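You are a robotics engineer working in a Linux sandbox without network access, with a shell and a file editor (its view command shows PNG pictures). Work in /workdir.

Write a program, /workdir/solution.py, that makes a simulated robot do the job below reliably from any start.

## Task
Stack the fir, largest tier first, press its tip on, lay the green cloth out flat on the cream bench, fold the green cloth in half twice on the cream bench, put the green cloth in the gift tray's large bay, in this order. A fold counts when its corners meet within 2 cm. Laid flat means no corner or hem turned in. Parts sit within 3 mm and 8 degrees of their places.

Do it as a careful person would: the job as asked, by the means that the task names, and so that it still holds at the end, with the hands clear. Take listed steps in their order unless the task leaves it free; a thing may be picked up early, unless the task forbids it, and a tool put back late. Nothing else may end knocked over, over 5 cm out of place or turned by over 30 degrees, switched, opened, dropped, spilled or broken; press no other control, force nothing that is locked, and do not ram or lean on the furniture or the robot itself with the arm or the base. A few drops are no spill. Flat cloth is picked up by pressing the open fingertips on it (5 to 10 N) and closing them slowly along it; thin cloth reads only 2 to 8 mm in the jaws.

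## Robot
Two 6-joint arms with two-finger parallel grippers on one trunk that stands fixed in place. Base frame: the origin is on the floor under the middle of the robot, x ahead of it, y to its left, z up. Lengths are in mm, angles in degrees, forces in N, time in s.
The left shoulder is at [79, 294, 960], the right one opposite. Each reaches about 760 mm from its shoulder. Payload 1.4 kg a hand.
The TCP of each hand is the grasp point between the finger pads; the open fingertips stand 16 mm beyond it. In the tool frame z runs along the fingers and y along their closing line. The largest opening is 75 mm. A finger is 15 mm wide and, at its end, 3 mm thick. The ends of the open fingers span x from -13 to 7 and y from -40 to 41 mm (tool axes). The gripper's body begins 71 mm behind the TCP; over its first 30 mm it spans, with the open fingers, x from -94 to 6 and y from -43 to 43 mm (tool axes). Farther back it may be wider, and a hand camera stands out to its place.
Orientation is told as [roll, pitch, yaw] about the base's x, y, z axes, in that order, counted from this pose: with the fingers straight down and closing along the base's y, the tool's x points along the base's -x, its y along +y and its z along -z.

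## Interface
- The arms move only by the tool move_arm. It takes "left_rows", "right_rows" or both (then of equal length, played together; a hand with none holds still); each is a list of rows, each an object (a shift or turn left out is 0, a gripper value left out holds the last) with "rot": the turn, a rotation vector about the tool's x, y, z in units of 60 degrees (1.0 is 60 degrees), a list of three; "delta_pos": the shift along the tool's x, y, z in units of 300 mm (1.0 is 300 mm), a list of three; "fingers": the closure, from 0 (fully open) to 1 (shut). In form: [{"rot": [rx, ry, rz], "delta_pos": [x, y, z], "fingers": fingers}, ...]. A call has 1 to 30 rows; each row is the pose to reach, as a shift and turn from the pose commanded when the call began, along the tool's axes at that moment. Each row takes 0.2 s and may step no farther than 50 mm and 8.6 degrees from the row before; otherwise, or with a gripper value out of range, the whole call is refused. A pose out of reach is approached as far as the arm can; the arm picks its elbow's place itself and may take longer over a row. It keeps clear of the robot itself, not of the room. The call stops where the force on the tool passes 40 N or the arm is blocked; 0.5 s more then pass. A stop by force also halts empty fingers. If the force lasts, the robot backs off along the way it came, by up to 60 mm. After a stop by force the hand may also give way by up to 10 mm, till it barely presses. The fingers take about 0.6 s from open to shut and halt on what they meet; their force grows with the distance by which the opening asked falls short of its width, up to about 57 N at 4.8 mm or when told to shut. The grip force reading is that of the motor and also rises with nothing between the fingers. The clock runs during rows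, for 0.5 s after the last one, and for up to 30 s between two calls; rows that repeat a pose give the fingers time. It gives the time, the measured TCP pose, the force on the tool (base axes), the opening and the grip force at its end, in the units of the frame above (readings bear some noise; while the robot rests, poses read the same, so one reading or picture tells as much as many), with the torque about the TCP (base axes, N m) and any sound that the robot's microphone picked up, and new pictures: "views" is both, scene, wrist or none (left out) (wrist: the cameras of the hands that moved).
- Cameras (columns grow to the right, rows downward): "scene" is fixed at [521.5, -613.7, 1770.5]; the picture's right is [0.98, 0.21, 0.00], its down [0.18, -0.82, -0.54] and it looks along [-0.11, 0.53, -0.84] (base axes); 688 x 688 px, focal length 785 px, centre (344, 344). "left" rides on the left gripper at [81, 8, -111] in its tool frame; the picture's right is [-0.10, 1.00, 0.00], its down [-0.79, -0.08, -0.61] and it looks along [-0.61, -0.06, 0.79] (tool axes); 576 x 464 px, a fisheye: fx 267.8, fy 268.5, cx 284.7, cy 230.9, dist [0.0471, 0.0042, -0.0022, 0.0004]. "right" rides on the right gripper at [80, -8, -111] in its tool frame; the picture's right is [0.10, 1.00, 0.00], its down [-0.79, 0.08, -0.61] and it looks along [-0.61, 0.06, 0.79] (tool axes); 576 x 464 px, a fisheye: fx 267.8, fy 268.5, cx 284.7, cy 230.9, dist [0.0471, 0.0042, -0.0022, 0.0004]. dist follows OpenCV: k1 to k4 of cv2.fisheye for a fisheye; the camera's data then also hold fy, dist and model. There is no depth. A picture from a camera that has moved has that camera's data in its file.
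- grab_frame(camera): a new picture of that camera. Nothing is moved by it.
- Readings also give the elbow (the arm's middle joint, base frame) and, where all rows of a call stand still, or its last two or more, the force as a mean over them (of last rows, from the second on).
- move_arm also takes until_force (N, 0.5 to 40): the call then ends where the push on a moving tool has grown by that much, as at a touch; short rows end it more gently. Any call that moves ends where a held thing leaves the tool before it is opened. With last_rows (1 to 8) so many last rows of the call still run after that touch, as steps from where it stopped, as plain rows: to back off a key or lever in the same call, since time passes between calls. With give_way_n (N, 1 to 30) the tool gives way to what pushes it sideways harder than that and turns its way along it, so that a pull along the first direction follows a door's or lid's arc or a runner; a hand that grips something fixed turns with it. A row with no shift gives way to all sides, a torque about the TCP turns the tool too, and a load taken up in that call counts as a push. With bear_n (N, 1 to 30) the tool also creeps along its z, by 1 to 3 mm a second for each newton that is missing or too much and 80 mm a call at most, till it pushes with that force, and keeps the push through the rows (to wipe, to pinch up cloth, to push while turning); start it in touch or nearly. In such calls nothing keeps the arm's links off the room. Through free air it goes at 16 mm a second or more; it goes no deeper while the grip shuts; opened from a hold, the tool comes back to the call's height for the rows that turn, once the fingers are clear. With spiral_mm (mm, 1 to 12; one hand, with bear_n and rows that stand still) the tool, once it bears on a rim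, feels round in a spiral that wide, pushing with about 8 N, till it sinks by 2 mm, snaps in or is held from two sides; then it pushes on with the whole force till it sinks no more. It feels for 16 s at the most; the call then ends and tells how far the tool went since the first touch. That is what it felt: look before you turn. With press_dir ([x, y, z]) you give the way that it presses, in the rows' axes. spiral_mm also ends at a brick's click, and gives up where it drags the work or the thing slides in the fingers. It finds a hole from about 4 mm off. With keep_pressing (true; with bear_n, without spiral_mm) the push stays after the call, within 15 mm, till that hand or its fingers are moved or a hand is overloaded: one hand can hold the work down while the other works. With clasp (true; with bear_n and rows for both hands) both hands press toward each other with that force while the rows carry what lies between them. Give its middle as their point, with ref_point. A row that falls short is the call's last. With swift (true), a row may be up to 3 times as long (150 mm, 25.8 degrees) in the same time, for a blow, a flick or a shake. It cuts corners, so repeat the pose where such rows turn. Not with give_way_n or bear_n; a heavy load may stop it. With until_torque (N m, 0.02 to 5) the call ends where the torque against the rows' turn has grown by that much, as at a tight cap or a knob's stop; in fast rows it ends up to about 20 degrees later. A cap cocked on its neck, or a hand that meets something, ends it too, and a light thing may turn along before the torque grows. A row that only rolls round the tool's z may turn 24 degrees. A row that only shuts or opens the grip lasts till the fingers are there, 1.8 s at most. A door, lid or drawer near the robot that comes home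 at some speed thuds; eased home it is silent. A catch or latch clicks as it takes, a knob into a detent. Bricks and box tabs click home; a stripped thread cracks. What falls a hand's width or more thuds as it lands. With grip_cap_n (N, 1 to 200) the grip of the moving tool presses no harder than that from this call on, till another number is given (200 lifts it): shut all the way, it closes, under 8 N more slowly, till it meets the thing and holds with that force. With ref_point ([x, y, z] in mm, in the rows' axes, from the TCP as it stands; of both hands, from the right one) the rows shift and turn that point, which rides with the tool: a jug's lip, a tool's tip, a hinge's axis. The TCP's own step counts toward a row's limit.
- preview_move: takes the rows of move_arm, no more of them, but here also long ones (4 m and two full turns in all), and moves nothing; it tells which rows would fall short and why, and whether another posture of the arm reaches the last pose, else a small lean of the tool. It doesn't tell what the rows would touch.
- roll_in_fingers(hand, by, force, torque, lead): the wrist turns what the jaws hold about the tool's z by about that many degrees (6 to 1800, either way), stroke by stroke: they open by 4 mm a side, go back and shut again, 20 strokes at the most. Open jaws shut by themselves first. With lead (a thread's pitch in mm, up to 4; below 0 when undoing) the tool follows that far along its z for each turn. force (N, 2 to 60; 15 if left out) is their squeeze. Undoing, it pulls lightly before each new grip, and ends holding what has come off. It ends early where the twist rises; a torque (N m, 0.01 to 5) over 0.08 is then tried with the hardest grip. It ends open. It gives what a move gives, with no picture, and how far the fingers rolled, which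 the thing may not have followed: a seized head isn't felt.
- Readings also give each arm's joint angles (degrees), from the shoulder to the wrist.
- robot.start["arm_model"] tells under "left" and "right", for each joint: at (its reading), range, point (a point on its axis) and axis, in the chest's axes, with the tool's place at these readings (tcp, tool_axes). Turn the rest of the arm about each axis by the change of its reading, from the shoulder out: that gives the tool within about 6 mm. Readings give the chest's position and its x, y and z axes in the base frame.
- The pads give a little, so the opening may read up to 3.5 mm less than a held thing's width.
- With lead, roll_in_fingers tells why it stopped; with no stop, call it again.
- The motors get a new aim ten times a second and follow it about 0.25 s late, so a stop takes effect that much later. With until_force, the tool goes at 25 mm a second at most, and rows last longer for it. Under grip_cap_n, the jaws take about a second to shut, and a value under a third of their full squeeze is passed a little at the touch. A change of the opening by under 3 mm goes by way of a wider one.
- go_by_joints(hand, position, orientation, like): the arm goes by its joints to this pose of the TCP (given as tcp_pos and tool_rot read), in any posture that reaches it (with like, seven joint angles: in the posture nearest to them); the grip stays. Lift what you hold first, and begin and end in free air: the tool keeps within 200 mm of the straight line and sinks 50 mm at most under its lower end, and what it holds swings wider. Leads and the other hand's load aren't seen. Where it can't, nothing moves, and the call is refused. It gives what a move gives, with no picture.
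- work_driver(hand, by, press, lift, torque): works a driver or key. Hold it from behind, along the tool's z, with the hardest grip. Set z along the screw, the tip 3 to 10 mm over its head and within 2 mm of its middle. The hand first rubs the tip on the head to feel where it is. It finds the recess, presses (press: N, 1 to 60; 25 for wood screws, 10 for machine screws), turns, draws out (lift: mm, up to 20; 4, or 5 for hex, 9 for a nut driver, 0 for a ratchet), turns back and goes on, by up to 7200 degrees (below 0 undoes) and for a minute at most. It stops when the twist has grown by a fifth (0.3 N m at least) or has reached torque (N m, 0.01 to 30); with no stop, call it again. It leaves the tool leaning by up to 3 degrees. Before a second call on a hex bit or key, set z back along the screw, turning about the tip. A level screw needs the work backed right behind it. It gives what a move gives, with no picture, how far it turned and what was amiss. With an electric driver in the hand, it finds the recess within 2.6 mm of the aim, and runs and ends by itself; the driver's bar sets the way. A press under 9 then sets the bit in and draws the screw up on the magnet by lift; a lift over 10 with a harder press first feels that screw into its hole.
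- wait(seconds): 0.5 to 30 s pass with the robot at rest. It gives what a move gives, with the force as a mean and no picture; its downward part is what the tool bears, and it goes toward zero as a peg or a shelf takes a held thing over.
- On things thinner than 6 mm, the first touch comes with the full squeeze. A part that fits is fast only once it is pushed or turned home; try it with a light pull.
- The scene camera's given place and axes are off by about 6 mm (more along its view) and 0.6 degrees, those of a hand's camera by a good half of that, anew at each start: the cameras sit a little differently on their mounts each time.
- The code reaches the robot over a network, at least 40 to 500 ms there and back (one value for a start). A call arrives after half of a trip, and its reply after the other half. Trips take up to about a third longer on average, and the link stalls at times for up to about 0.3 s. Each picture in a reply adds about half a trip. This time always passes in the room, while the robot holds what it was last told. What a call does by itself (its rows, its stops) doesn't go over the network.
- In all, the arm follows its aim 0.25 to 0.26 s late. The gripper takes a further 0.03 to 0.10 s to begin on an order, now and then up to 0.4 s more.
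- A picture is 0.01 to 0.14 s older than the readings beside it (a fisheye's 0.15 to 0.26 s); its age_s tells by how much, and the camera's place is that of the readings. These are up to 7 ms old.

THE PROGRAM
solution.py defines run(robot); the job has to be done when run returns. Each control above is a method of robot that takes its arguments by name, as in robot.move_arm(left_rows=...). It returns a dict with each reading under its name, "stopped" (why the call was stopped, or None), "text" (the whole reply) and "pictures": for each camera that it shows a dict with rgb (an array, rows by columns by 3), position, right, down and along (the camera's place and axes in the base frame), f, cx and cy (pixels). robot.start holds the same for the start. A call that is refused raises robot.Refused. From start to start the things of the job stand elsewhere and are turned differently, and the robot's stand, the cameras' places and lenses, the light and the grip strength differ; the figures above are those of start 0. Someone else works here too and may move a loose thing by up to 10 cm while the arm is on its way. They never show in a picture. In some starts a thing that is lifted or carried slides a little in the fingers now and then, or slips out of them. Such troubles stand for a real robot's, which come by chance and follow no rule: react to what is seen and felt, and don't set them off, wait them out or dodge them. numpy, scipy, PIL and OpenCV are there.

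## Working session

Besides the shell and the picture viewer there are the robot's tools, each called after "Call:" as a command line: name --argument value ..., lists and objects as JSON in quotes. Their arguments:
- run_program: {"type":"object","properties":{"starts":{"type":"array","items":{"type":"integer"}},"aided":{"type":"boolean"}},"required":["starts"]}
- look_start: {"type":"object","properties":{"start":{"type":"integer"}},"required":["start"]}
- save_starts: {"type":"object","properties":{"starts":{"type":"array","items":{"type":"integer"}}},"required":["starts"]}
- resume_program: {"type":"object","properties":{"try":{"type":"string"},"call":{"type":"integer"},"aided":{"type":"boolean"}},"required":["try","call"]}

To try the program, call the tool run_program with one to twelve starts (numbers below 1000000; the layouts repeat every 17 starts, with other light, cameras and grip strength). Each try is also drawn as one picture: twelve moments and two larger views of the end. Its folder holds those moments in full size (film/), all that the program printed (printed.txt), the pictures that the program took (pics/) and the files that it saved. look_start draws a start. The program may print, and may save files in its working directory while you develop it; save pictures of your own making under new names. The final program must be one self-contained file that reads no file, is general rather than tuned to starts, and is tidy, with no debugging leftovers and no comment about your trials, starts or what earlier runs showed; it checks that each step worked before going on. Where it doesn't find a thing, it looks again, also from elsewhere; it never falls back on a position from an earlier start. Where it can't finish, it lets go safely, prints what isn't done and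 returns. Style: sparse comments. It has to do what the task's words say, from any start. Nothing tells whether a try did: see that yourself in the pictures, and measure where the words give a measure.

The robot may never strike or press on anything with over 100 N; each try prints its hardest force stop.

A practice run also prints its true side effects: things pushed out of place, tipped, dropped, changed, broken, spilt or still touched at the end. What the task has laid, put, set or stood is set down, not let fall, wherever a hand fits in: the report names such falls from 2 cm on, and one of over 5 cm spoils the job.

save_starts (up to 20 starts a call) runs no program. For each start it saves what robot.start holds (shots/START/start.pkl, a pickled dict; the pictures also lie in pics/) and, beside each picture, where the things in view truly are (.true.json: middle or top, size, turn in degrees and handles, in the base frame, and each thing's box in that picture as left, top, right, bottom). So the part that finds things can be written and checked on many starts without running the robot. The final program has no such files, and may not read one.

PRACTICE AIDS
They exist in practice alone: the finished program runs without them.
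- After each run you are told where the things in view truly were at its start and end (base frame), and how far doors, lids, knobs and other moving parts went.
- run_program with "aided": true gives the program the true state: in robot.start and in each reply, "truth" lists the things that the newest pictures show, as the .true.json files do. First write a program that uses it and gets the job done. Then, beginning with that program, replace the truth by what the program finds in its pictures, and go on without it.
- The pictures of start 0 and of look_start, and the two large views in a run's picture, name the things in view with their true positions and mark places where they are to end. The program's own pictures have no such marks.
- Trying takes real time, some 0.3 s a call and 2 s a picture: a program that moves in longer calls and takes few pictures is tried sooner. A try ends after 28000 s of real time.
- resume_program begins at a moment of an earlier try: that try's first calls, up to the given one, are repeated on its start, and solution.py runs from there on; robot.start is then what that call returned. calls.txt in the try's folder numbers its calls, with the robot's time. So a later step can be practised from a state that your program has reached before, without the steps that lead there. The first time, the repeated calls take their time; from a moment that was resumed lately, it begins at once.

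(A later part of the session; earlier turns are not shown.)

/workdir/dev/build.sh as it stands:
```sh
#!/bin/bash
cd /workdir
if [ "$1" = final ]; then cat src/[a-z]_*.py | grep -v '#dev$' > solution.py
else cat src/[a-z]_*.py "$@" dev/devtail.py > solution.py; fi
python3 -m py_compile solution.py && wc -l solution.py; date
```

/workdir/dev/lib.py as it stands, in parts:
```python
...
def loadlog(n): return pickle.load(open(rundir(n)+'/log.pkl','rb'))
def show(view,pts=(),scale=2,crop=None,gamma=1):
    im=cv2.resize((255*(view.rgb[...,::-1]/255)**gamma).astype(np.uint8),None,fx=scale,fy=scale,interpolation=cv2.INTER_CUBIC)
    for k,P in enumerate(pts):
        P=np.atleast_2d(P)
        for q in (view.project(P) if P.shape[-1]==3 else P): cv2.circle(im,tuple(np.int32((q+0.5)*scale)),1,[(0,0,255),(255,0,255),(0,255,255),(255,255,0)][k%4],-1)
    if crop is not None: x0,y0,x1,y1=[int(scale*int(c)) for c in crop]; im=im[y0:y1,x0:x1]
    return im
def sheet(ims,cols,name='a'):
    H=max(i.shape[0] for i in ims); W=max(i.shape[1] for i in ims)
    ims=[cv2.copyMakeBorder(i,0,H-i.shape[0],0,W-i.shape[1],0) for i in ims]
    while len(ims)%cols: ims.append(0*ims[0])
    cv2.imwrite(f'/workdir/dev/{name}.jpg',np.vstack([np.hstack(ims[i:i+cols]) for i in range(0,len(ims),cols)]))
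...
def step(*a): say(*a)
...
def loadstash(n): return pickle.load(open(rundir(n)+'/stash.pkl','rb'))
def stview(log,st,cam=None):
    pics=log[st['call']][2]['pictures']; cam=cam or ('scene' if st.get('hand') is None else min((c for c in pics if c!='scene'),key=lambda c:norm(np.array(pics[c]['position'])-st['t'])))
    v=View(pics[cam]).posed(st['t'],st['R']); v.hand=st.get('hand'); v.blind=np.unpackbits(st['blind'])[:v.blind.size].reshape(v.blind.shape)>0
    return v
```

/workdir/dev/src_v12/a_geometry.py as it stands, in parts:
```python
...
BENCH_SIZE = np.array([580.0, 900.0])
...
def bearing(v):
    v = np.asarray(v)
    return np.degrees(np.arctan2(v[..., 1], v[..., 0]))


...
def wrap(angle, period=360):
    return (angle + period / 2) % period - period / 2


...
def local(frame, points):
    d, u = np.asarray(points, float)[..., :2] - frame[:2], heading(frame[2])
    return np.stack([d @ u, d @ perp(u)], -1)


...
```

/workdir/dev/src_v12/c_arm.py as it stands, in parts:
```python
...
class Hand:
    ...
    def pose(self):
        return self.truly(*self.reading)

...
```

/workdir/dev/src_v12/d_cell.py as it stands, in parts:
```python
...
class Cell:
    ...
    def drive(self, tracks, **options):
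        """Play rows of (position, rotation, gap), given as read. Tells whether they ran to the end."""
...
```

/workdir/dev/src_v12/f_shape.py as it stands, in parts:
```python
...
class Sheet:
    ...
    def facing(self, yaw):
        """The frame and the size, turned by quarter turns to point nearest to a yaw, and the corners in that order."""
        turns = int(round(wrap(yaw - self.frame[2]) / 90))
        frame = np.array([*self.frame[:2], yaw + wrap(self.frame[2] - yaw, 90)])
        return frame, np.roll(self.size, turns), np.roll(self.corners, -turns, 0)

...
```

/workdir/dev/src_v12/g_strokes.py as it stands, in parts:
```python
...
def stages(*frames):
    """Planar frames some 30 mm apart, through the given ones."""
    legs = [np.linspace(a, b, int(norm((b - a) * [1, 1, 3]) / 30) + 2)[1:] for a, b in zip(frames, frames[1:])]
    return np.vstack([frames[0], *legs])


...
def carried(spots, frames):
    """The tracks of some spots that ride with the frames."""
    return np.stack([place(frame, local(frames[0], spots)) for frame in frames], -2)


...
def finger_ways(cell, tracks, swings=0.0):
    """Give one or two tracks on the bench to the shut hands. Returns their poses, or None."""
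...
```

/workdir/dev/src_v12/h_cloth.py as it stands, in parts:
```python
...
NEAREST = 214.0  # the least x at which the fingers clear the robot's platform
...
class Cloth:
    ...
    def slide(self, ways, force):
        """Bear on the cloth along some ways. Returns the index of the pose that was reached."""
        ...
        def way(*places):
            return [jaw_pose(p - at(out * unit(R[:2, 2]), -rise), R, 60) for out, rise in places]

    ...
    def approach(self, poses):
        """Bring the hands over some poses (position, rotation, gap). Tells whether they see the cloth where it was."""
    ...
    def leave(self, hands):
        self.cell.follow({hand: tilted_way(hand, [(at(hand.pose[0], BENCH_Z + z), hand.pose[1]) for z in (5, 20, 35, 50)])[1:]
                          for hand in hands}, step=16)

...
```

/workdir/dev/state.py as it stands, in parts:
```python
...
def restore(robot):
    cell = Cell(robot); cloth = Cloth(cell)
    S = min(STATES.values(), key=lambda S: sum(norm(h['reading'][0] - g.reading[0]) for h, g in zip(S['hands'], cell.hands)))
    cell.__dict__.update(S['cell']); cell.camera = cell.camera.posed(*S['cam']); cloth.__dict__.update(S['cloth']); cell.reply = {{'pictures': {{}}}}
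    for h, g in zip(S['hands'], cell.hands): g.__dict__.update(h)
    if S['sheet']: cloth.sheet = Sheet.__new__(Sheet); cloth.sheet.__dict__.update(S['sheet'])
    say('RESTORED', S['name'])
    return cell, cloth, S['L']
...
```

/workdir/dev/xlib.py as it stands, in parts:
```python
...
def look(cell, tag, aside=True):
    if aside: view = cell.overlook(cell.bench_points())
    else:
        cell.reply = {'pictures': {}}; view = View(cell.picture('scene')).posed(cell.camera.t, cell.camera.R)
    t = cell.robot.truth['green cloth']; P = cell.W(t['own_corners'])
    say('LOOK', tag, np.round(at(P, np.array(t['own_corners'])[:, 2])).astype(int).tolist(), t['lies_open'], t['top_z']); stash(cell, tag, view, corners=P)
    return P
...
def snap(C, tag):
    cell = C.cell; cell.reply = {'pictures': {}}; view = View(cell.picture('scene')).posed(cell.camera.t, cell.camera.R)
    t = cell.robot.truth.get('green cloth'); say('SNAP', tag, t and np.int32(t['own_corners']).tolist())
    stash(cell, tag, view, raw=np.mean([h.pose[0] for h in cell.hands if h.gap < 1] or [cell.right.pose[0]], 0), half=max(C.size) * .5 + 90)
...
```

View /workdir/dev/a.jpg

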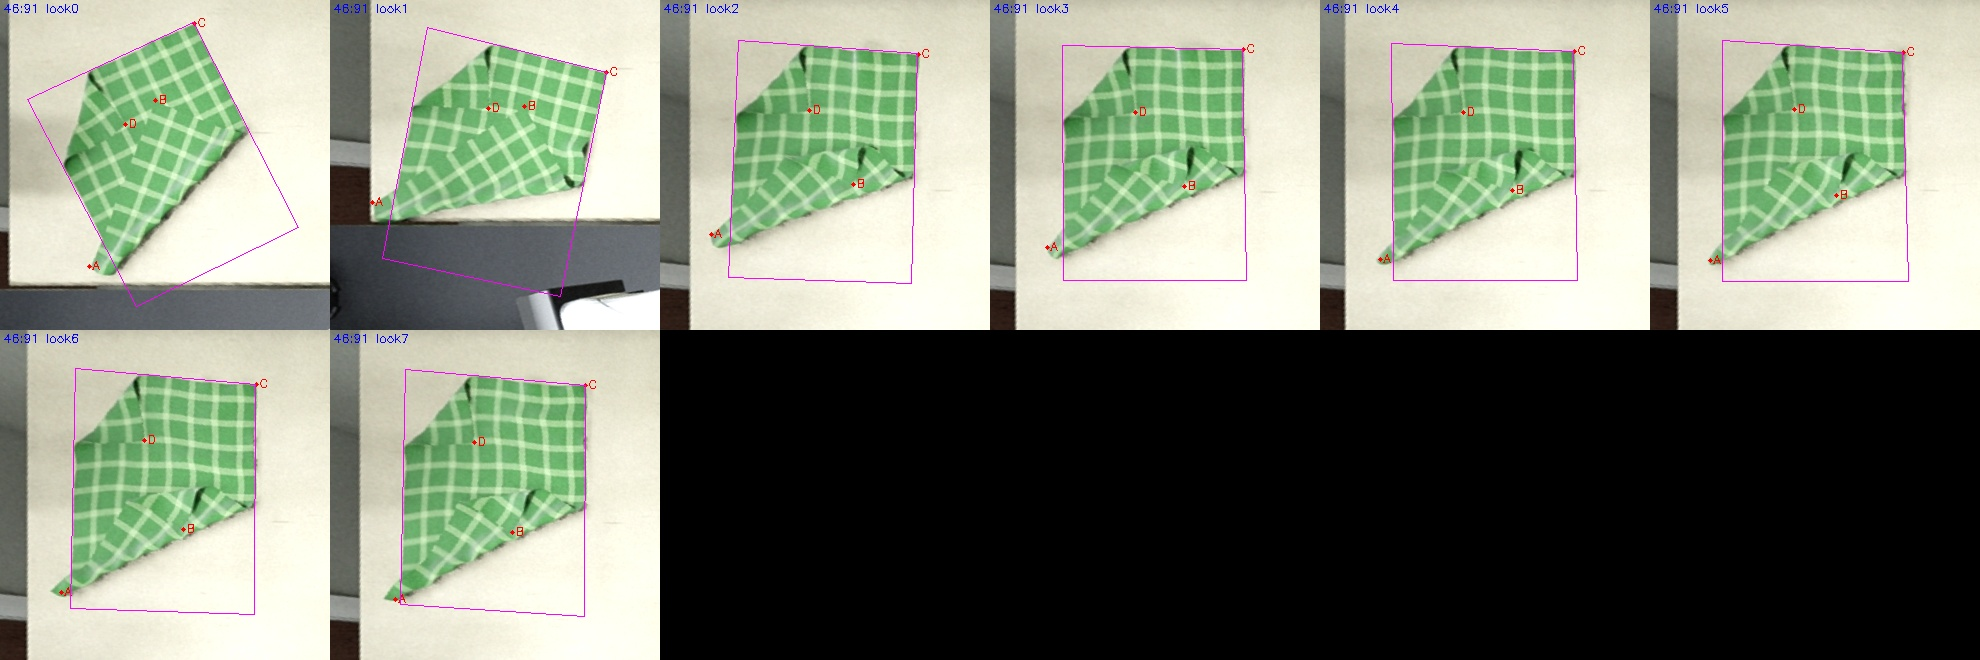

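```bash
cd /workdir/dev; d=$(ls -d ../runs/046_*start91); ls $d/film; awk '/^STEP c/{f=1} f' $d/say.txt | grep -E "^  \. .* l t .* n [789] \[2[01]" | cut -c1-120;  cat > t24.py <<'E'
from lib import *
n=sys.argv[1]; log=loadlog(n); S=loadstash(n); ims=[]
L=[st for st in S if st['tag']=='hover']
for i in map(int,sys.argv[2:]):
    v=stview(log,L[i]); ims.append(show(v,[],1,None,.8))
print(len(L)); sheet(ims,3)
E
python3 t24.py 46:91 2 3 4 5 12 13
```

```text
00_0s.png
01_39s.png
02_60s.png
03_95s.png
04_128s.png
05_170s.png
06_199s.png
07_271s.png
08_355s.png
09_429s.png
10_475s.png
11_521s.png
  . 147 l t 268.4 n 8 [216.2 184.5 745. ] e [14.3 -13.2 3.5] F [3.1 -0.3 13.5] w 0.0 
14
```

View /workdir/runs/046_start91/film.png

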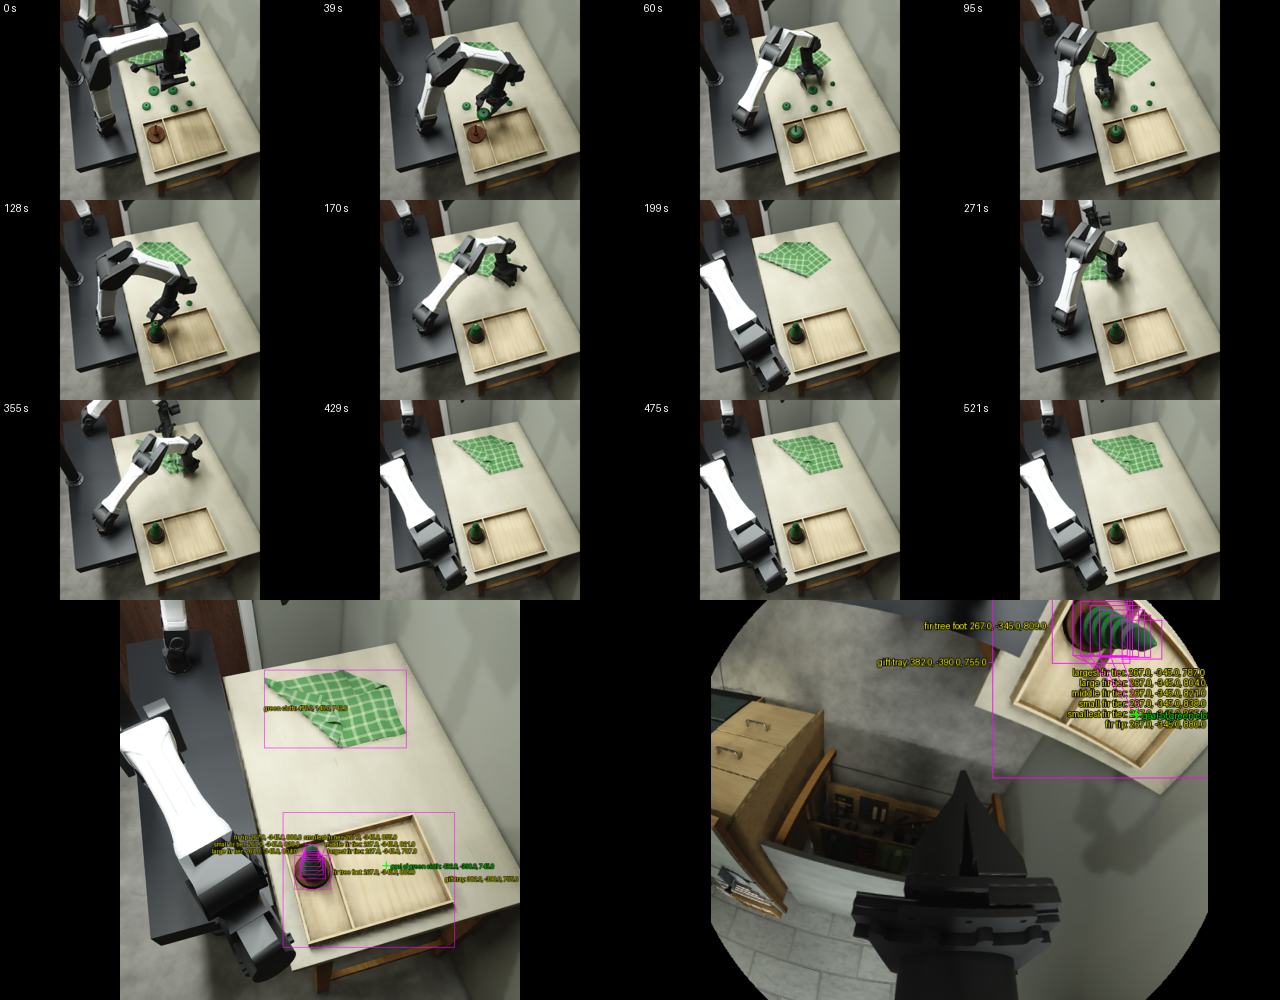

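View /workdir/dev/a.jpg

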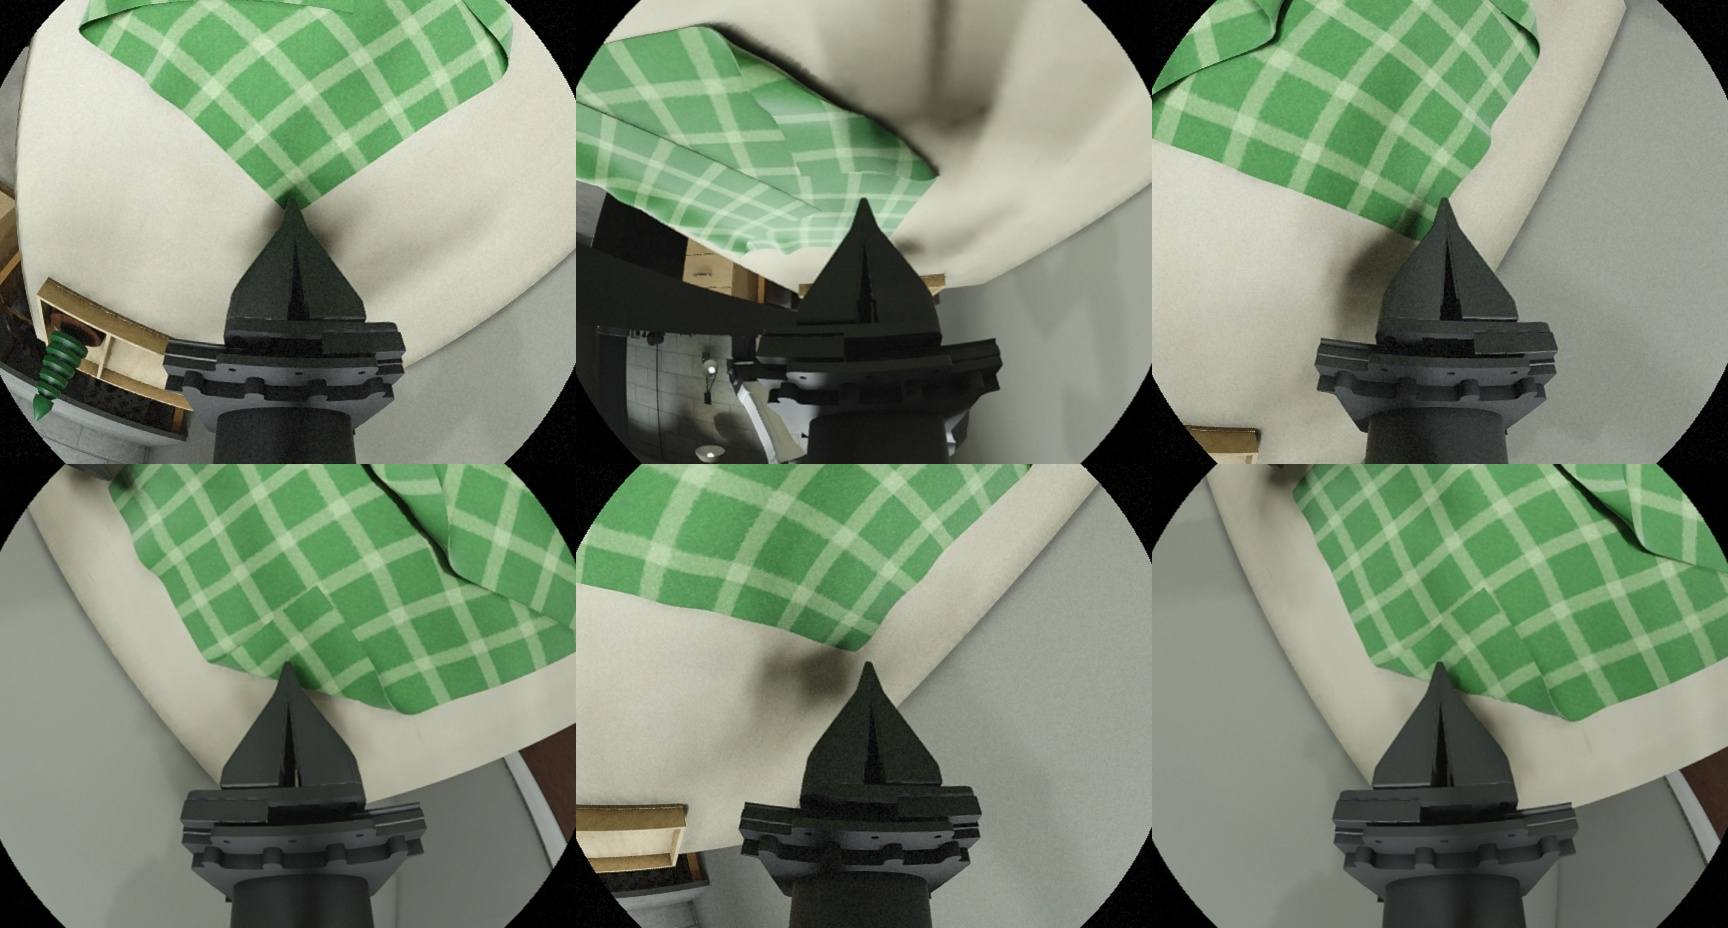

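```bash
cd /workdir/dev; d=$(ls -d ../runs/046_*start91); awk '/^drape/{f++} f>=1&&f<=2' $d/say.txt | grep -v glance | cut -c1-130 | sed -n '9,60p'
```

```text
  . 145 r t 263.8 n 5 [378.1 -8.5 741.7] e [-1. 3.3 7.3] F [-1. -1.1 10.6] w 0.0 
  . 145 l t 263.8 n 5 [380.6 184.8 743.7] e [1.2 -3.9 5.6] F [-1. 1.8 13.4] w 0.0 
  . 146 r t 266.2 n 9 [297.5 -0.8 741.6] e [13.2 10.7 4.8] F [3.4 0.7 10.2] w 0.0 
  . 146 l t 266.2 n 9 [305. 181.9 744.3] e [24.5 -11.3 5.6] F [3.6 0.3 11.8] w 0.0 
   lags [array([-1.4, -1.4, -0.6]), array([-6.4, 3.1, -0.1])]
  . 147 r t 268.4 n 8 [209.7 6.6 743.3] e [2.8 8. 4.5] F [1.3 0.5 5.9] w 0.0 
  . 147 l t 268.4 n 8 [216.2 184.5 745. ] e [14.3 -13.2 3.5] F [3.1 -0.3 13.5] w 0.0 
   lags [array([0.5, 1. , -1. ]), array([-2. , 3.8, -0.9])]
  . 148 r t 271.3 n 11 [305.5 1.8 741.1] e [-14. 6.6 7. ] F [-2.9 -0.4 13.8] w 0.0 
  . 148 l t 271.3 n 11 [294. 188.4 744.8] e [-12.2 -7.4 2.9] F [-4.1 0.3 11.3] w 0.0 
   lags [array([-3. , -1. , -0.1]), array([1.1, -0.1, -0.8])]
  . 149 r t 273.5 n 8 [395. 1.9 741.8] e [-11.9 7.2 8.7] F [-3.8 -1.1 10.5] w 0.0 
  . 149 l t 273.5 n 8 [378.9 190.3 744.3] e [-8.7 -6.5 3.5] F [-3.5 -0.4 8.8] w 0.0 
   lags [array([-4. , -1. , -0.8]), array([-2.7, -2.1, -0.1])]
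  . 150 r t 275.7 n 8 [486.8 -3. 742.1] e [-5.7 7.7 8.2] F [-1.9 0.2 8.7] w 0.0 
  . 150 l t 275.7 n 8 [459.7 188.1 744.5] e [-7.4 -8.5 5.5] F [-2. -0.2 9.2] w 0.0 
   lags [array([-5.5, 1.1, -0.7]), array([-2.4, -0.1, -0.3])]
  . 151 r t 277.9 n 8 [574.4 -3.7 743. ] e [4.5 10.1 11.5] F [-3.3 -0.7 7.1] w 0.0 
  . 151 l t 277.9 n 8 [543.6 187.4 745.1] e [-0.8 -8.9 7.7] F [-3.7 -0.2 8. ] w 0.0 
   lags [array([-4.7, 2.2, -1.3]), array([-5.2, 0.1, -1. ])]
  . 152 r t 279.3 n 4 [604.2 -2.7 743.5] e [8.2 9.7 13. ] F [-4.8 -1.9 7.7] w 0.0 
  . 152 l t 279.3 n 4 [570.7 187.3 745.2] e [-0.4 -8.4 8.9] F [-4.5 -0.5 8.7] w 0.0 
   lags [array([-5.1, 1.3, -1.2]), array([-5.3, 0.1, -1. ])]
  . 153 r t 280.7 n 4 [604.1 -2.9 789.6] e [-0.1 -0.2 -0.4] F [0.3 0. -1. ] w 0.0 
  . 153 l t 280.7 n 4 [570.9 187.1 787.5] e [0.2 -0.2 -2.5] F [-0.4 0.2 -0.6] w 0.0 
  . 154 l t 284.0 n 13 [361.2 299.7 985. ] e [1.2 -0.3 0. ] F [1.5 0.5 0.4] w 0.0 
  . 155 r t 289.2 n 23 [114.5 -508.9 986.2] e [-1. -1.2 1.2] F [0.7 -1. 0.4] w 0.0 
SHEET [446.9 127.8 178. ] [162] [383. 298. 372. 291.] area 0.628
TRUE [[333, 310, 742], [413, 80, 744], [623, -25, 741], [533, 152, 742]] 0.67 758.0
hidden 0
STEP d
drape [583. 98.4 9.2] 125 [0.7 -4.6] True
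  . 157 r t 297.5 n 25 [593. 14.3 784.9] e [-0.8 1.8 1.9] F [-3.8 -1.3 0.9] w 0.0 
   shows 29 1.0
  . 158 l t 300.6 n 11 [563.8 184.1 784.7] e [-0.2 -0.3 1.4] F [-3.5 0.3 0.1] w 0.0 
   shows 32 1.0
  . 159 r t 302.4 n 5 [591.7 12.7 751.8] e [-2.1 0.2 1.8] F [-2.1 -0.9 1.2] w 0.0 
  . 159 l t 302.4 n 5 [564. 184.2 751. ] e [-0. -0.2 0.8] F [-1.1 0.1 0.5] w 0.0 
  . 160 r t 304.8 n 9 [592.8 9.9 740.2] e [10.2 12. 18.9] F [-4.5 -2. 10. ] w 0.0 
  . 160 l t 304.8 n 9 [561.4 187.9 741.1] e [3.4 -6.5 11.1] F [-1.8 1.4 9.6] w 0.0 
  . 161 r t 306.0 n 3 [593.2 10.7 740.1] e [10.7 12.8 20.2] F [-4.1 -1.9 10.5] w 0.0 
  . 161 l t 306.0 n 3 [561.3 187.8 740.8] e [3.3 -6.6 11.9] F [-1.3 2. 10.7] w 0.0 
  . 162 r t 308.4 n 9 [506.3 13.3 741.2] e [19.9 15.4 15.3] F [3.5 0.6 7.9] w 0.0 
  . 162 l t 308.4 n 9 [479.9 185.2 742.1] e [13.4 -10.9 10.8] F [4.3 -0.1 8.9] w 0.0 
   lags [array([-0.8, -1.4, 2.3]), array([2.3, 0.7, 2. ])]
  . 163 r t 310.6 n 8 [418.7 13.5 742.2] e [16.8 16.7 11.9] F [3.5 0.3 9. ] w 0.0 
  . 163 l t 310.6 n 8 [401.6 185.9 742.3] e [15.7 -12.2 9.4] F [3.8 0. 11.3] w 0.0 
   lags [array([-1.7, -2.1, 1.9]), array([-1.1, 1.3, 1.8])]
  . 164 r t 312.8 n 8 [327.3 11.2 742.2] e [13.2 16.6 10.4] F [3.1 0.4 8.5] w 0.0 
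  . 164 l t 312.8 n 8 [319.4 188.2 743.4] e [14.6 -12.1 8.4] F [3.7 0.4 11.2] w 0.0 
   lags [array([1.3, -0.1, 1.9]), array([-0.6, 0.3, 0.7])]
  . 165 r t 315.0 n 8 [239. 9.6 741.9] e [10.9 16.2 8.7] F [2.9 0.9 7.6] w 0.0 
```

```bash
cd /workdir/dev; cat state.py; cat x13.py | head -40; cat last.sh; cat xv.py; sed -n '154,160p' ../runs/046_start91/calls.txt; cat ../src/c_arm.py | sed -n '120,238p'
```

```text
# state.py SRC RUN:START:CALL ... -> dev/blob.py with the program's state at these calls (replayed offline)
import sys,glob,pickle,base64,zlib,numpy as np
src=sys.argv[1]; G={'__name__':'x'}
for f in sorted(glob.glob(src+'/[a-z]_*.py')): exec(compile(open(f).read(),f,'exec'),G)
exec(open(glob.glob(src+'/xlib.py')[0] if glob.glob(src+'/xlib.py') else '/workdir/dev/xlib.py').read(),G)
for n in 'say stash step trace'.split(): G[n]=lambda *a,**k:None
G['seen']=lambda *a,**k:None
class Stop(BaseException): pass
class Fake:
    class Refused(Exception): pass
    def __init__(s,log,n): s.log,s.n,s.k,s.start,s.truth=log,n,0,log[0][2],{}
    def __getattr__(s,name):
        def call(**kw):
            if s.k>=s.n: raise Stop
            if name=='go_by_joints' and s.log[s.k+1][0]!=name: raise s.Refused
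            s.k+=1; assert s.log[s.k][0]==name,(s.k,name,s.log[s.k][0])
            r=s.log[s.k][2]; return {**r,'pictures':dict(r['pictures'])}
        return call
try: B={}; exec(open('/workdir/dev/blob.py').read().split('\ndef ')[0],B); out=B['STATES']
except FileNotFoundError: out={}
for a in sys.argv[2:]:
    r,st,n=map(int,a.split(':')); log=pickle.load(open(f'/workdir/runs/{r:03d}_start{st}/log.pkl','rb'))
    try: G['run'](Fake(log,n))
    except Stop as e:
        tb=e.__traceback__; L={}
        while tb: L[tb.tb_frame.f_code.co_name]=dict(tb.tb_frame.f_locals); tb=tb.tb_next
    cell,cloth=L['run']['cell'],L['run']['cloth']
    plain=lambda d:{k:v for k,v in d.items() if isinstance(v,(int,float,np.ndarray,np.number,tuple,str)) and k not in('hands',)}
    S=dict(name=a,cell=plain(cell.__dict__),cam=(cell.camera.t,cell.camera.R),hands=[h.__dict__ for h in cell.hands],cloth=plain(cloth.__dict__),sheet=cloth.sheet and {k:v for k,v in cloth.sheet.__dict__.items() if k!='flaps'},L={k:plain(v) for k,v in L.items() if k not in('<module>','call','drive','follow')})
    out[a]=S; print(a,list(L),{k:list(v) for k,v in S['L'].items()})
open('/workdir/dev/blob.py','w').write(f'''import pickle,base64,zlib
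STATES=pickle.loads(zlib.decompress(base64.b64decode({base64.b64encode(zlib.compress(pickle.dumps(out)))!r})))
def restore(robot):
    cell = Cell(robot); cloth = Cloth(cell)
    S = min(STATES.values(), key=lambda S: sum(norm(h['reading'][0] - g.reading[0]) for h, g in zip(S['hands'], cell.hands)))
    cell.__dict__.update(S['cell']); cell.camera = cell.camera.posed(*S['cam']); cloth.__dict__.update(S['cloth']); cell.reply = {{'pictures': {{}}}}
    for h, g in zip(S['hands'], cell.hands): g.__dict__.update(h)
    if S['sheet']: cloth.sheet = Sheet.__new__(Sheet); cloth.sheet.__dict__.update(S['sheet'])
    say('RESTORED', S['name'])
    return cell, cloth, S['L']
''')
def experiment(robot):
    cell, cloth, L = restore(robot); step('p')
    VAR.update(pack=(90., 44))
    for h in cell.hands: h.aim, h.adrift, h.gap = h.reading, True, h.width
    cloth.pack()
#!/bin/bash
cd /workdir/dev; d=$(ls ../runs | tail -1); n=$((10#${d:0:3})); echo $d; grep -h "PINCH\|TRUE\|SNAP\|Error\|Failed\|NOTE" ../runs/$d/say.txt | uniq | cut -c1-170; grep -A30 Traceback ../runs/$d/say.txt | grep -v "\^" | tail -7 | cut -c1-150; python3 film.py ${1:-300} ${2:-6} $n ${3:+-t $3}
VAR.update(fir_only=1, drops=-1)
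154 284.0 s move_arm
155 289.2 s move_arm
156 289.3 s grab_frame
157 297.5 s move_arm
158 300.6 s move_arm
159 302.4 s move_arm
160 304.8 s move_arm
    FIXED = np.square([1.5, 1.5, 1.5, 2.5, 2.5, 4.5, 1.0, 1.3, 10, 10, 6])
    POSTURAL = np.square([0.3, 0.4, 0.4, 0.7, 0.7, 0.5, 0, 0, 1.5, 1.5, 1.5])
    PLAY = np.square([0.04, 0.04, 0.04, 0.15, 0.15, 0.15, 0, 0, 0.2, 0.2, 0.2])
    POSTURE_SCALE = np.array([25, 25, 30, 35, 25, 60])

    def __init__(self, side, reply):
        self.side = side
        self.read(reply)
        self.aim = self.reading
        self.gap = self.width
        self.fixes, self.fix_weights, self.bias = [], None, np.zeros(6)
        self.tip_pixels = [], []
        self.adrift = True
        self.load = 0.0

    def read(self, reply):
        R = Rotation.from_euler('xyz', reply[self.side + '_tool_rot'], degrees=True).as_matrix() @ DOWN
        self.reading = np.array(reply[self.side + '_tcp_pos']) - R @ TCP, R
        self.width = reply[self.side + '_grip_width']
        self.torque = np.array(reply[self.side + '_ft_torque'])
        self.force = np.array(reply.get(self.side + '_mean force', reply[self.side + '_wrist_force']))

    def posture(self, p, R):
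        """The joint angles, and how each source of error moves the hand."""
        q = solve_arm(self.side, p, R)
        points, axes, _ = pose_arm(self.side, q)
        points, axes = np.vstack([points, points[0], points[0]]), np.vstack([axes, np.eye(3)[:2]])
        return q, np.vstack([np.hstack([np.radians(np.cross(axes, p - points)), axes]), np.eye(6)[:3]]).T

    def kernel(self, a, b):
        near = np.exp(-0.5 * norm((a[0] - b[0]) / self.POSTURE_SCALE) ** 2)
        return (a[1] * (self.FIXED + near * self.POSTURAL)) @ b[1].T

    def error(self, p, R):
        """Mean and covariance of the twist from a read pose to the true one (a Gaussian process)."""
        here = self.posture(p, R)
        cov = self.kernel(here, here) + (here[1] * self.PLAY) @ here[1].T
        if not self.fixes:
            return np.zeros(6), cov
        cross = np.hstack([self.kernel(here, fix) for fix in self.fixes])
        gain = cross @ self.fix_weights
        return gain @ np.concatenate([fix[2] for fix in self.fixes]), cov - gain @ cross.T

    def learn(self, twist, cov, afresh):
        q, J = self.posture(*self.reading)
        if afresh:
            self.fixes = [fix for fix in self.fixes if norm((fix[0] - q) / self.POSTURE_SCALE) > 1.5]
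        self.fixes = self.fixes[-59:] + [(q, J, twist, cov + (J * self.PLAY) @ J.T)]
        K = np.block([[self.kernel(a, b) + (a[3] if a is b else 0) for b in self.fixes] for a in self.fixes])
        self.fix_weights = np.linalg.inv(K)
        self.bias = self.error(*self.reading)[0]

    def truly(self, p, R):
        twist = self.error(p, R)[0]
        return p + twist[:3], turn(twist[3:]) @ R

    def as_read(self, p, R):
        read = p, R
        for _ in range(3):
            twist = self.error(*read)[0]
            read = p - twist[:3], turn(-twist[3:]) @ R
        return read

    def roughly(self, p, R):
        """As read, by the latest error alone."""
        return p - self.bias[:3], turn(-self.bias[3:]) @ R

    def pushing(self, p, R, force, sliding=0.0):
        """The pose to aim at so that the soft joints press down with a force at this one, sliding in a direction."""
        J = self.posture(*self.as_read(p, R))[1][:, :6]
        twist = J @ np.degrees(np.degrees(force * (FRICTION * sliding - UP) @ J[:3]) / STIFFNESS)
        return p + twist[:3], turn(twist[3:]) @ R

    def reaches(self, p, R):
        return slack(self.side, *self.as_read(p, R)) > 0

    @property
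    def pose(self):
        return self.truly(*self.reading)

    @property
    def balls(self):
        return arm_balls(self.side, *self.pose, self.width)

    def eye(self, picture):
        """The hand's picture, its camera placed as the fingertips in it show."""
        view, (p, R) = View(picture), self.reading
        weight, pull = 1e-3 * np.eye(3), np.zeros(3)
        for tip, pixels in zip(np.array([[5.2, -39.8, 0], [5.2, 39.8, 0]]) @ R.T + p, self.tip_pixels):
            pixel = find_fingertip(view, view.project(tip)) if self.width > 74 else None
            if pixel is not None:
                pixels.append(pixel)
            if pixels:
                ray = view.rays(np.median(pixels, 0))
                across = np.eye(3) - np.outer(ray, ray)
                weight, pull = weight + across, pull + across @ (tip - view.t)
        view.t = view.t + np.linalg.solve(weight, pull)
        half = self.width / 2
        shape = np.array([[10, half + 7, 3], [14, half + 24, -62], [14, 52, -90], [5, 45, -130], [0, 35, -190]])
        mask = np.zeros(view.blind.shape, np.uint8)
        cv2.fillPoly(mask, [np.int32(view.project(np.vstack([shape, shape[::-1] * [1, -1, 1]]) @ R.T + p))], 1)
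        view.gripper = mask > 0
        return view


def find_fingertip(view, pixel):
    """The apex of the dark finger near a pixel, if it stands against a plain bright ground."""
    u, v = np.int32(pixel) - 16
    patch = cv2.resize(view.rgb[v:v + 32, u:u + 32].max(2), None, fx=4, fy=4)
    ground = np.percentile(patch[:16], 5)
    _, labels = cv2.connectedComponents(np.uint8(patch < (ground + patch.min()) / 2))
    if ground < 70 or not labels[-1].any():
        return None
    rows, columns = np.nonzero(labels == np.bincount(labels[-1][labels[-1] > 0]).argmax())
    if np.ptp(columns[rows <= rows.min() + 16]) > 44:
        return None
    return np.array([columns[rows <= rows.min() + 4].mean(), rows.min()]) / 4 - 0.375 + [u, v]
```

```bash
cd /workdir/dev; rm -f blob.py; cp xlib.py src_v12/; grep -n "shows\|PINCH" ../runs/046_start81/say.txt | tail -5; awk '/^STEP p/{f=1} f' ../runs/046_start81/say.txt | grep -A3 "^nose" | cut -c1-100; python3 state.py src_v12 46:91:156 2>&1 | cut -c1-200
```

```text
448:   shows 30 1.0
470:   shows 23 1.0
475:PINCH [1.7]
488:   shows 26 1.0
493:PINCH [1.7]
nose [424.6 273. -92.3] 578.01323610495 12.882604253641885
swing [420.8 178.5 -92.3] [488. 105.2 -1. ] [66.3 -43.5] -1 ['left']
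  . 220 l t 477.7 n 17 [374.1 113.5 781.3] e [-0.6 -0.5 0.3] F [-0.4 -0.2 0.7] w 0.0 
   glance left 82 / 89 twist [5.1 -17.5 1.2 0.7 -3.3 3. ] x [0.9 0.6 -1.2 -0.1 -0.4 -0. ] sd [3.7 3.
--
nose [397.1 118.3 -2.4] 423.4043523564441 40.861418291419554
swing [489.4 114.4 -2.4] [408.2 45. 90.2] [-48.7 46. ] -2 ['left']
  . 230 l t 502.7 n 15 [442.5 163.5 782.8] e [-0.1 1.1 1.8] F [0.1 -0. 1.3] w 0.0 
   glance left 72 / 77 twist [5.9 -16.1 0.1 1.1 -3.3 2.9] x [1.1 0.6 -0.9 -0.2 -0.1 -0. ] sd [3. 2.7
--
nose [413.7 -48.8 89.7] 256.2463691370193 24.815831312061523
  . 239 l t 527.5 n 21 [255.2 391.2 985.6] e [0.3 0.4 0.6] F [0.2 -0.3 0.1] w 75.0 
  . 240 r t 532.1 n 19 [414.4 -53.8 802.3] e [0.7 -1. 0.2] F [-0.3 -0.2 0.8] w 44.8 
   glance right 37 / 40 twist [9.8 -16.1 -4.1 -1.1 1.6 -1.2] x [-1. 0.4 -0.7 0.1 0.7 -0.1] sd [4.7 3
--
nose [414.6 -36.4 90.5] 268.6191466204797 23.91513573579808
  . 249 l t 560.6 n 21 [254.7 391.8 984.9] e [-0.1 0.9 -0.1] F [0.3 0.6 0.8] w 75.0 
  . 250 r t 564.3 n 15 [419.8 -35.4 800.4] e [5.2 1.4 1.2] F [-0.2 0. 0.7] w 45.4 
   glance right 52 / 53 twist [8.2 -16.7 -4.7 -1.3 1.8 -1.5] x [0.8 0.8 0.9 -0.2 0. 0. ] sd [3.6 2.2
46:91:156 ['<module>', 'run', 'flatten', 'drape', 'tow', 'approach', 'travel', 'drive', 'call'] {'run': [], 'flatten': ['attempt', 'depth', 'normal', 'lack'], 'drape': ['normal', 'edge', 'yaw', 'attem
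```

```bash
cd /workdir/dev; python3 state.py src_v12 46:81:238 2>&1 | cut -c1-100; cat > x16.py <<'E'
def drape_test(cloth, tag, action):
    cell = cloth.cell; self = cloth
    edge = cell.bench[0] - BENCH_SIZE[0] / 2
    frame, size, corners = self.sheet.facing(0)
    spots, yaw = self.sheet.spots(24, 5), frame[2]
    pins = spots[cdist(corners[1:3], spots).argmin(1)]
    hold = np.array([*pins.mean(0), yaw + wrap(bearing(pins[1] - pins[0]) - 90 - yaw)])
    front, side = local(frame, hold); y = 125
    deep = np.array([max(edge + 22, NEAREST), y + side, 0.0])
    frames = stages(hold, deep, np.array([max(edge + 20, 255) + size[0] / 2 + front, y + side, hold[2] - yaw]))
    k = len(stages(hold, deep))
    ways = finger_ways(cell, carried(pins, frames))
    self.approach({hand: (*way[0], 0) for hand, way in ways.items()})
    self.slide({h: w[:k] for h, w in ways.items()}, 10)
    snap(cloth, tag + 'deep'); cell.robot.wait(seconds=2); snap(cloth, tag + 'wait')
    action(cell); snap(cloth, tag + 'shaken')
    self.slide({h: w[k - 1:] for h, w in ways.items()}, 10)
    self.leave(ways); self.look()
def shake(d, n, rows):
    def go(cell):
        cell.drive({h: [(h.aim[0] + s * np.array(d), h.aim[1], 0) for s in ([1] * rows + [0] * rows) * n + [0] * 4] for h in cell.hands}, swift=True)
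    return go
def experiment(robot):
    cell, cloth, L = restore(robot); step('d')
    _press = cell.press
    def press(poses, force):
        if all(h.pose[0][2] < 748 for h in poses): return poses
        return _press(poses, force)
    cell.press = press
    drape_test(cloth, 'a', shake([70, 0, 0], 3, 2))
E
./build.sh dev/xlib.py dev/blob.py dev/x16.py
```

```text
46:81:238 ['<module>', 'run', 'pack', 'take_crease', 'approach', 'make_way', 'travel', 'drive', 'cal
2362 solution.py
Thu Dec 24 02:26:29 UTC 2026
```

Call:
resume_program --try "046_start91" --call 155 --aided true

```text
start 91: the program ran to its end; ended at 358 s after 38 calls; force stops 0; side effects: fir foot tipped; picture: runs/047_start91/film.png
truly, at the start (base frame, mm): largest fir tier middle [322.0, -98.0, 748.0], turned 154.0 degrees; large fir tier middle [421.0, -122.0, 748.0], turned -50.0 degrees; middle fir tier middle [262.0, -177.0, 748.0], turned -172.0 degrees; small fir tier middle [394.0, -227.0, 748.0], turned 60.0 degrees; smallest fir tier middle [479.0, -220.0, 748.0], turned 55.0 degrees; fir tip middle [537.0, -111.0, 755.0], turned -38.0 degrees; green cloth middle [386.0, 126.0, 742.0], its own corners [[197.0, 222.0, 741.0], [466.0, 116.0, 742.0], [591.0, 53.0, 741.0], [427.0, 164.0, 741.0]], 65% lying open; cream bench top [457.0, -95.0, 740.0], turned -90.0 degrees; gift tray's large bay top [432.0, -390.0, 745.0], turned -90.0 degrees; fir tree foot middle [267.0, -340.0, 809.0], turned -90.0 degrees; gift tray middle [382.0, -390.0, 755.0], turned -90.0 degrees
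truly, at the end (base frame, mm): largest fir tier middle [278.0, -253.0, 776.0], turned -55.0 degrees; large fir tier middle [280.0, -237.0, 771.0], turned 156.0 degrees; middle fir tier middle [282.0, -221.0, 766.0], turned -159.0 degrees; small fir tier middle [284.0, -205.0, 762.0], turned -10.0 degrees; smallest fir tier middle [287.0, -189.0, 757.0], turned 8.0 degrees; fir tip middle [289.0, -166.0, 751.0], turned 163.0 degrees; green cloth middle [529.0, 134.0, 745.0], its own corners [[406.0, 315.0, 741.0], [471.0, 84.0, 745.0], [688.0, -14.0, 741.0], [594.0, 170.0, 783.0]], 58% lying open; cream bench top [457.0, -95.0, 740.0], turned -90.0 degrees; gift tray's large bay top [432.0, -390.0, 745.0], turned -90.0 degrees; fir tree foot middle [280.0, -233.0, 771.0], turned 130.0 degrees; gift tray middle [382.0, -390.0, 755.0], turned -90.0 degrees
```

```bash
cd /workdir/dev; ./last.sh 450 4 adeep,await,ashaken,look
```

```text
047_start91
SNAP adeep [[343, 318, 742], [423, 89, 744], [633, -18, 741], [543, 160, 742]]
SNAP await [[343, 318, 742], [423, 89, 744], [633, -18, 741], [543, 160, 742]]
SNAP ashaken [[413, 348, 742], [458, 115, 744], [643, -33, 741], [588, 163, 742]]
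TRUE [[396, 307, 741], [461, 76, 745], [678, -21, 741], [584, 163, 783]] 0.58 783.0
```

View /workdir/dev/a.jpg

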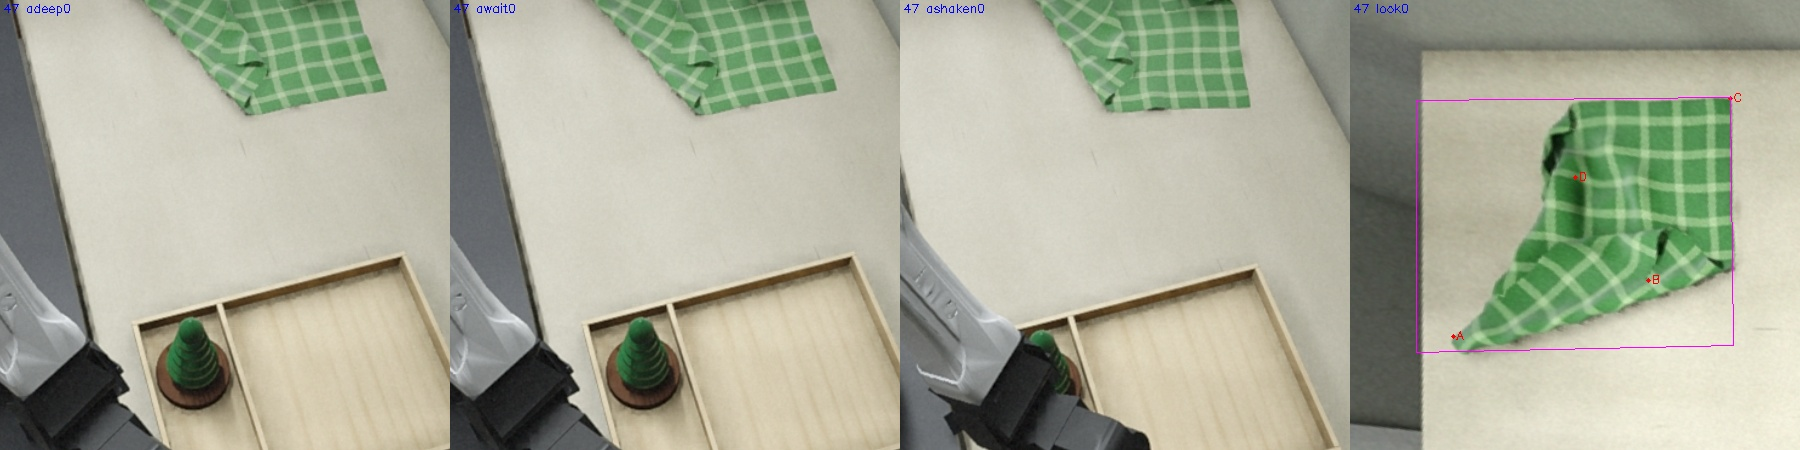

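```bash
cd /workdir/dev; head -8 ../runs/047_start91/say.txt | cut -c1-150; sed -i "s/^    say('RESTORED', S\['name'\])/    for h in cell.hands: h.aim, h.adrift, h.gap = h.reading, True, h.width\n&/" blob.py state.py; ./build.sh dev/xlib.py dev/blob.py dev/x16.py
```

```text
RESTORED 46:91:156
STEP d
  . 1 r t 293.5 n 8 [117.8 -518.4 993.2] e [-476.8 -511.3 215.2] F [0.1 -0.3 0.7] w 0.0 
   glance right 105 / 105 twist [-13.7 -13.9 3. -0.8 -2.9 -2.4] x [1.1 -0.8 0.7 -0. -0.6 -0. ] sd [5. 4.7 5.4] [0.8 2.1 1.9]
   shows 0 0.0
  . 2 l t 297.4 n 15 [566.9 188. 785.1] e [-1. 0.1 1. ] F [-2.8 0.3 -0. ] w 0.0 
   glance left 61 / 68 twist [-10.5 -4.8 1.4 0.1 -0.5 -0.2] x [-0.1 1.4 -1.7 0.1 0.1 0.3] sd [5.1 5.7 5.4] [2.1 4.5 0.9]
   shows 29 1.0
2363 solution.py
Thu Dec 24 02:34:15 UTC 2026
```

Call:
resume_program --try "046_start91" --call 155 --aided true

```text
start 91: the program ran to its end; ended at 345 s after 26 calls; force stops 0; side effects: none; picture: runs/048_start91/film.png
truly, at the start (base frame, mm): largest fir tier middle [322.0, -98.0, 748.0], turned 154.0 degrees; large fir tier middle [421.0, -122.0, 748.0], turned -50.0 degrees; middle fir tier middle [262.0, -177.0, 748.0], turned -172.0 degrees; small fir tier middle [394.0, -227.0, 748.0], turned 60.0 degrees; smallest fir tier middle [479.0, -220.0, 748.0], turned 55.0 degrees; fir tip middle [537.0, -111.0, 755.0], turned -38.0 degrees; green cloth middle [386.0, 126.0, 742.0], its own corners [[197.0, 222.0, 741.0], [466.0, 116.0, 742.0], [591.0, 53.0, 741.0], [427.0, 164.0, 741.0]], 65% lying open; cream bench top [457.0, -95.0, 740.0], turned -90.0 degrees; gift tray's large bay top [432.0, -390.0, 745.0], turned -90.0 degrees; fir tree foot middle [267.0, -340.0, 809.0],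 turned -90.0 degrees; gift tray middle [382.0, -390.0, 755.0], turned -90.0 degrees
truly, at the end (base frame, mm): largest fir tier middle [267.0, -345.0, 787.0], turned 103.0 degrees; large fir tier middle [267.0, -345.0, 804.0], turned -110.0 degrees; middle fir tier middle [267.0, -345.0, 821.0], turned 143.0 degrees; small fir tier middle [267.0, -345.0, 838.0], turned 34.0 degrees; smallest fir tier middle [267.0, -345.0, 855.0], turned -8.0 degrees; fir tip middle [267.0, -345.0, 880.0], turned -122.0 degrees; green cloth middle [454.0, 127.0, 741.0], its own corners [[267.0, 283.0, 741.0], [262.0, -10.0, 741.0], [638.0, -14.0, 745.0], [546.0, 154.0, 742.0]], 93% lying open; cream bench top [457.0, -95.0, 740.0], turned -90.0 degrees; gift tray's large bay top [432.0, -390.0, 745.0], turned -90.0 degrees; fir tree foot middle [267.0, -345.0, 809.0], turned -90.0 degrees; gift tray middle [382.0, -390.0, 755.0], turned -90.0 degrees
```

```bash
cd /workdir/dev; ./last.sh 450 4 adeep,await,ashaken,look
```

```text
048_start91
SNAP adeep [[157, 344, 704], [170, 103, 743], [247, -11, 741], [218, 167, 771]]
SNAP await [[156, 344, 704], [170, 103, 743], [246, -11, 741], [218, 167, 771]]
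SNAP ashaken [[177, 330, 517], [153, 73, 456], [244, -8, 741], [194, 162, 746]]
TRUE [[257, 275, 741], [252, -18, 741], [628, -21, 745], [536, 147, 742]] 0.93 754.0
```

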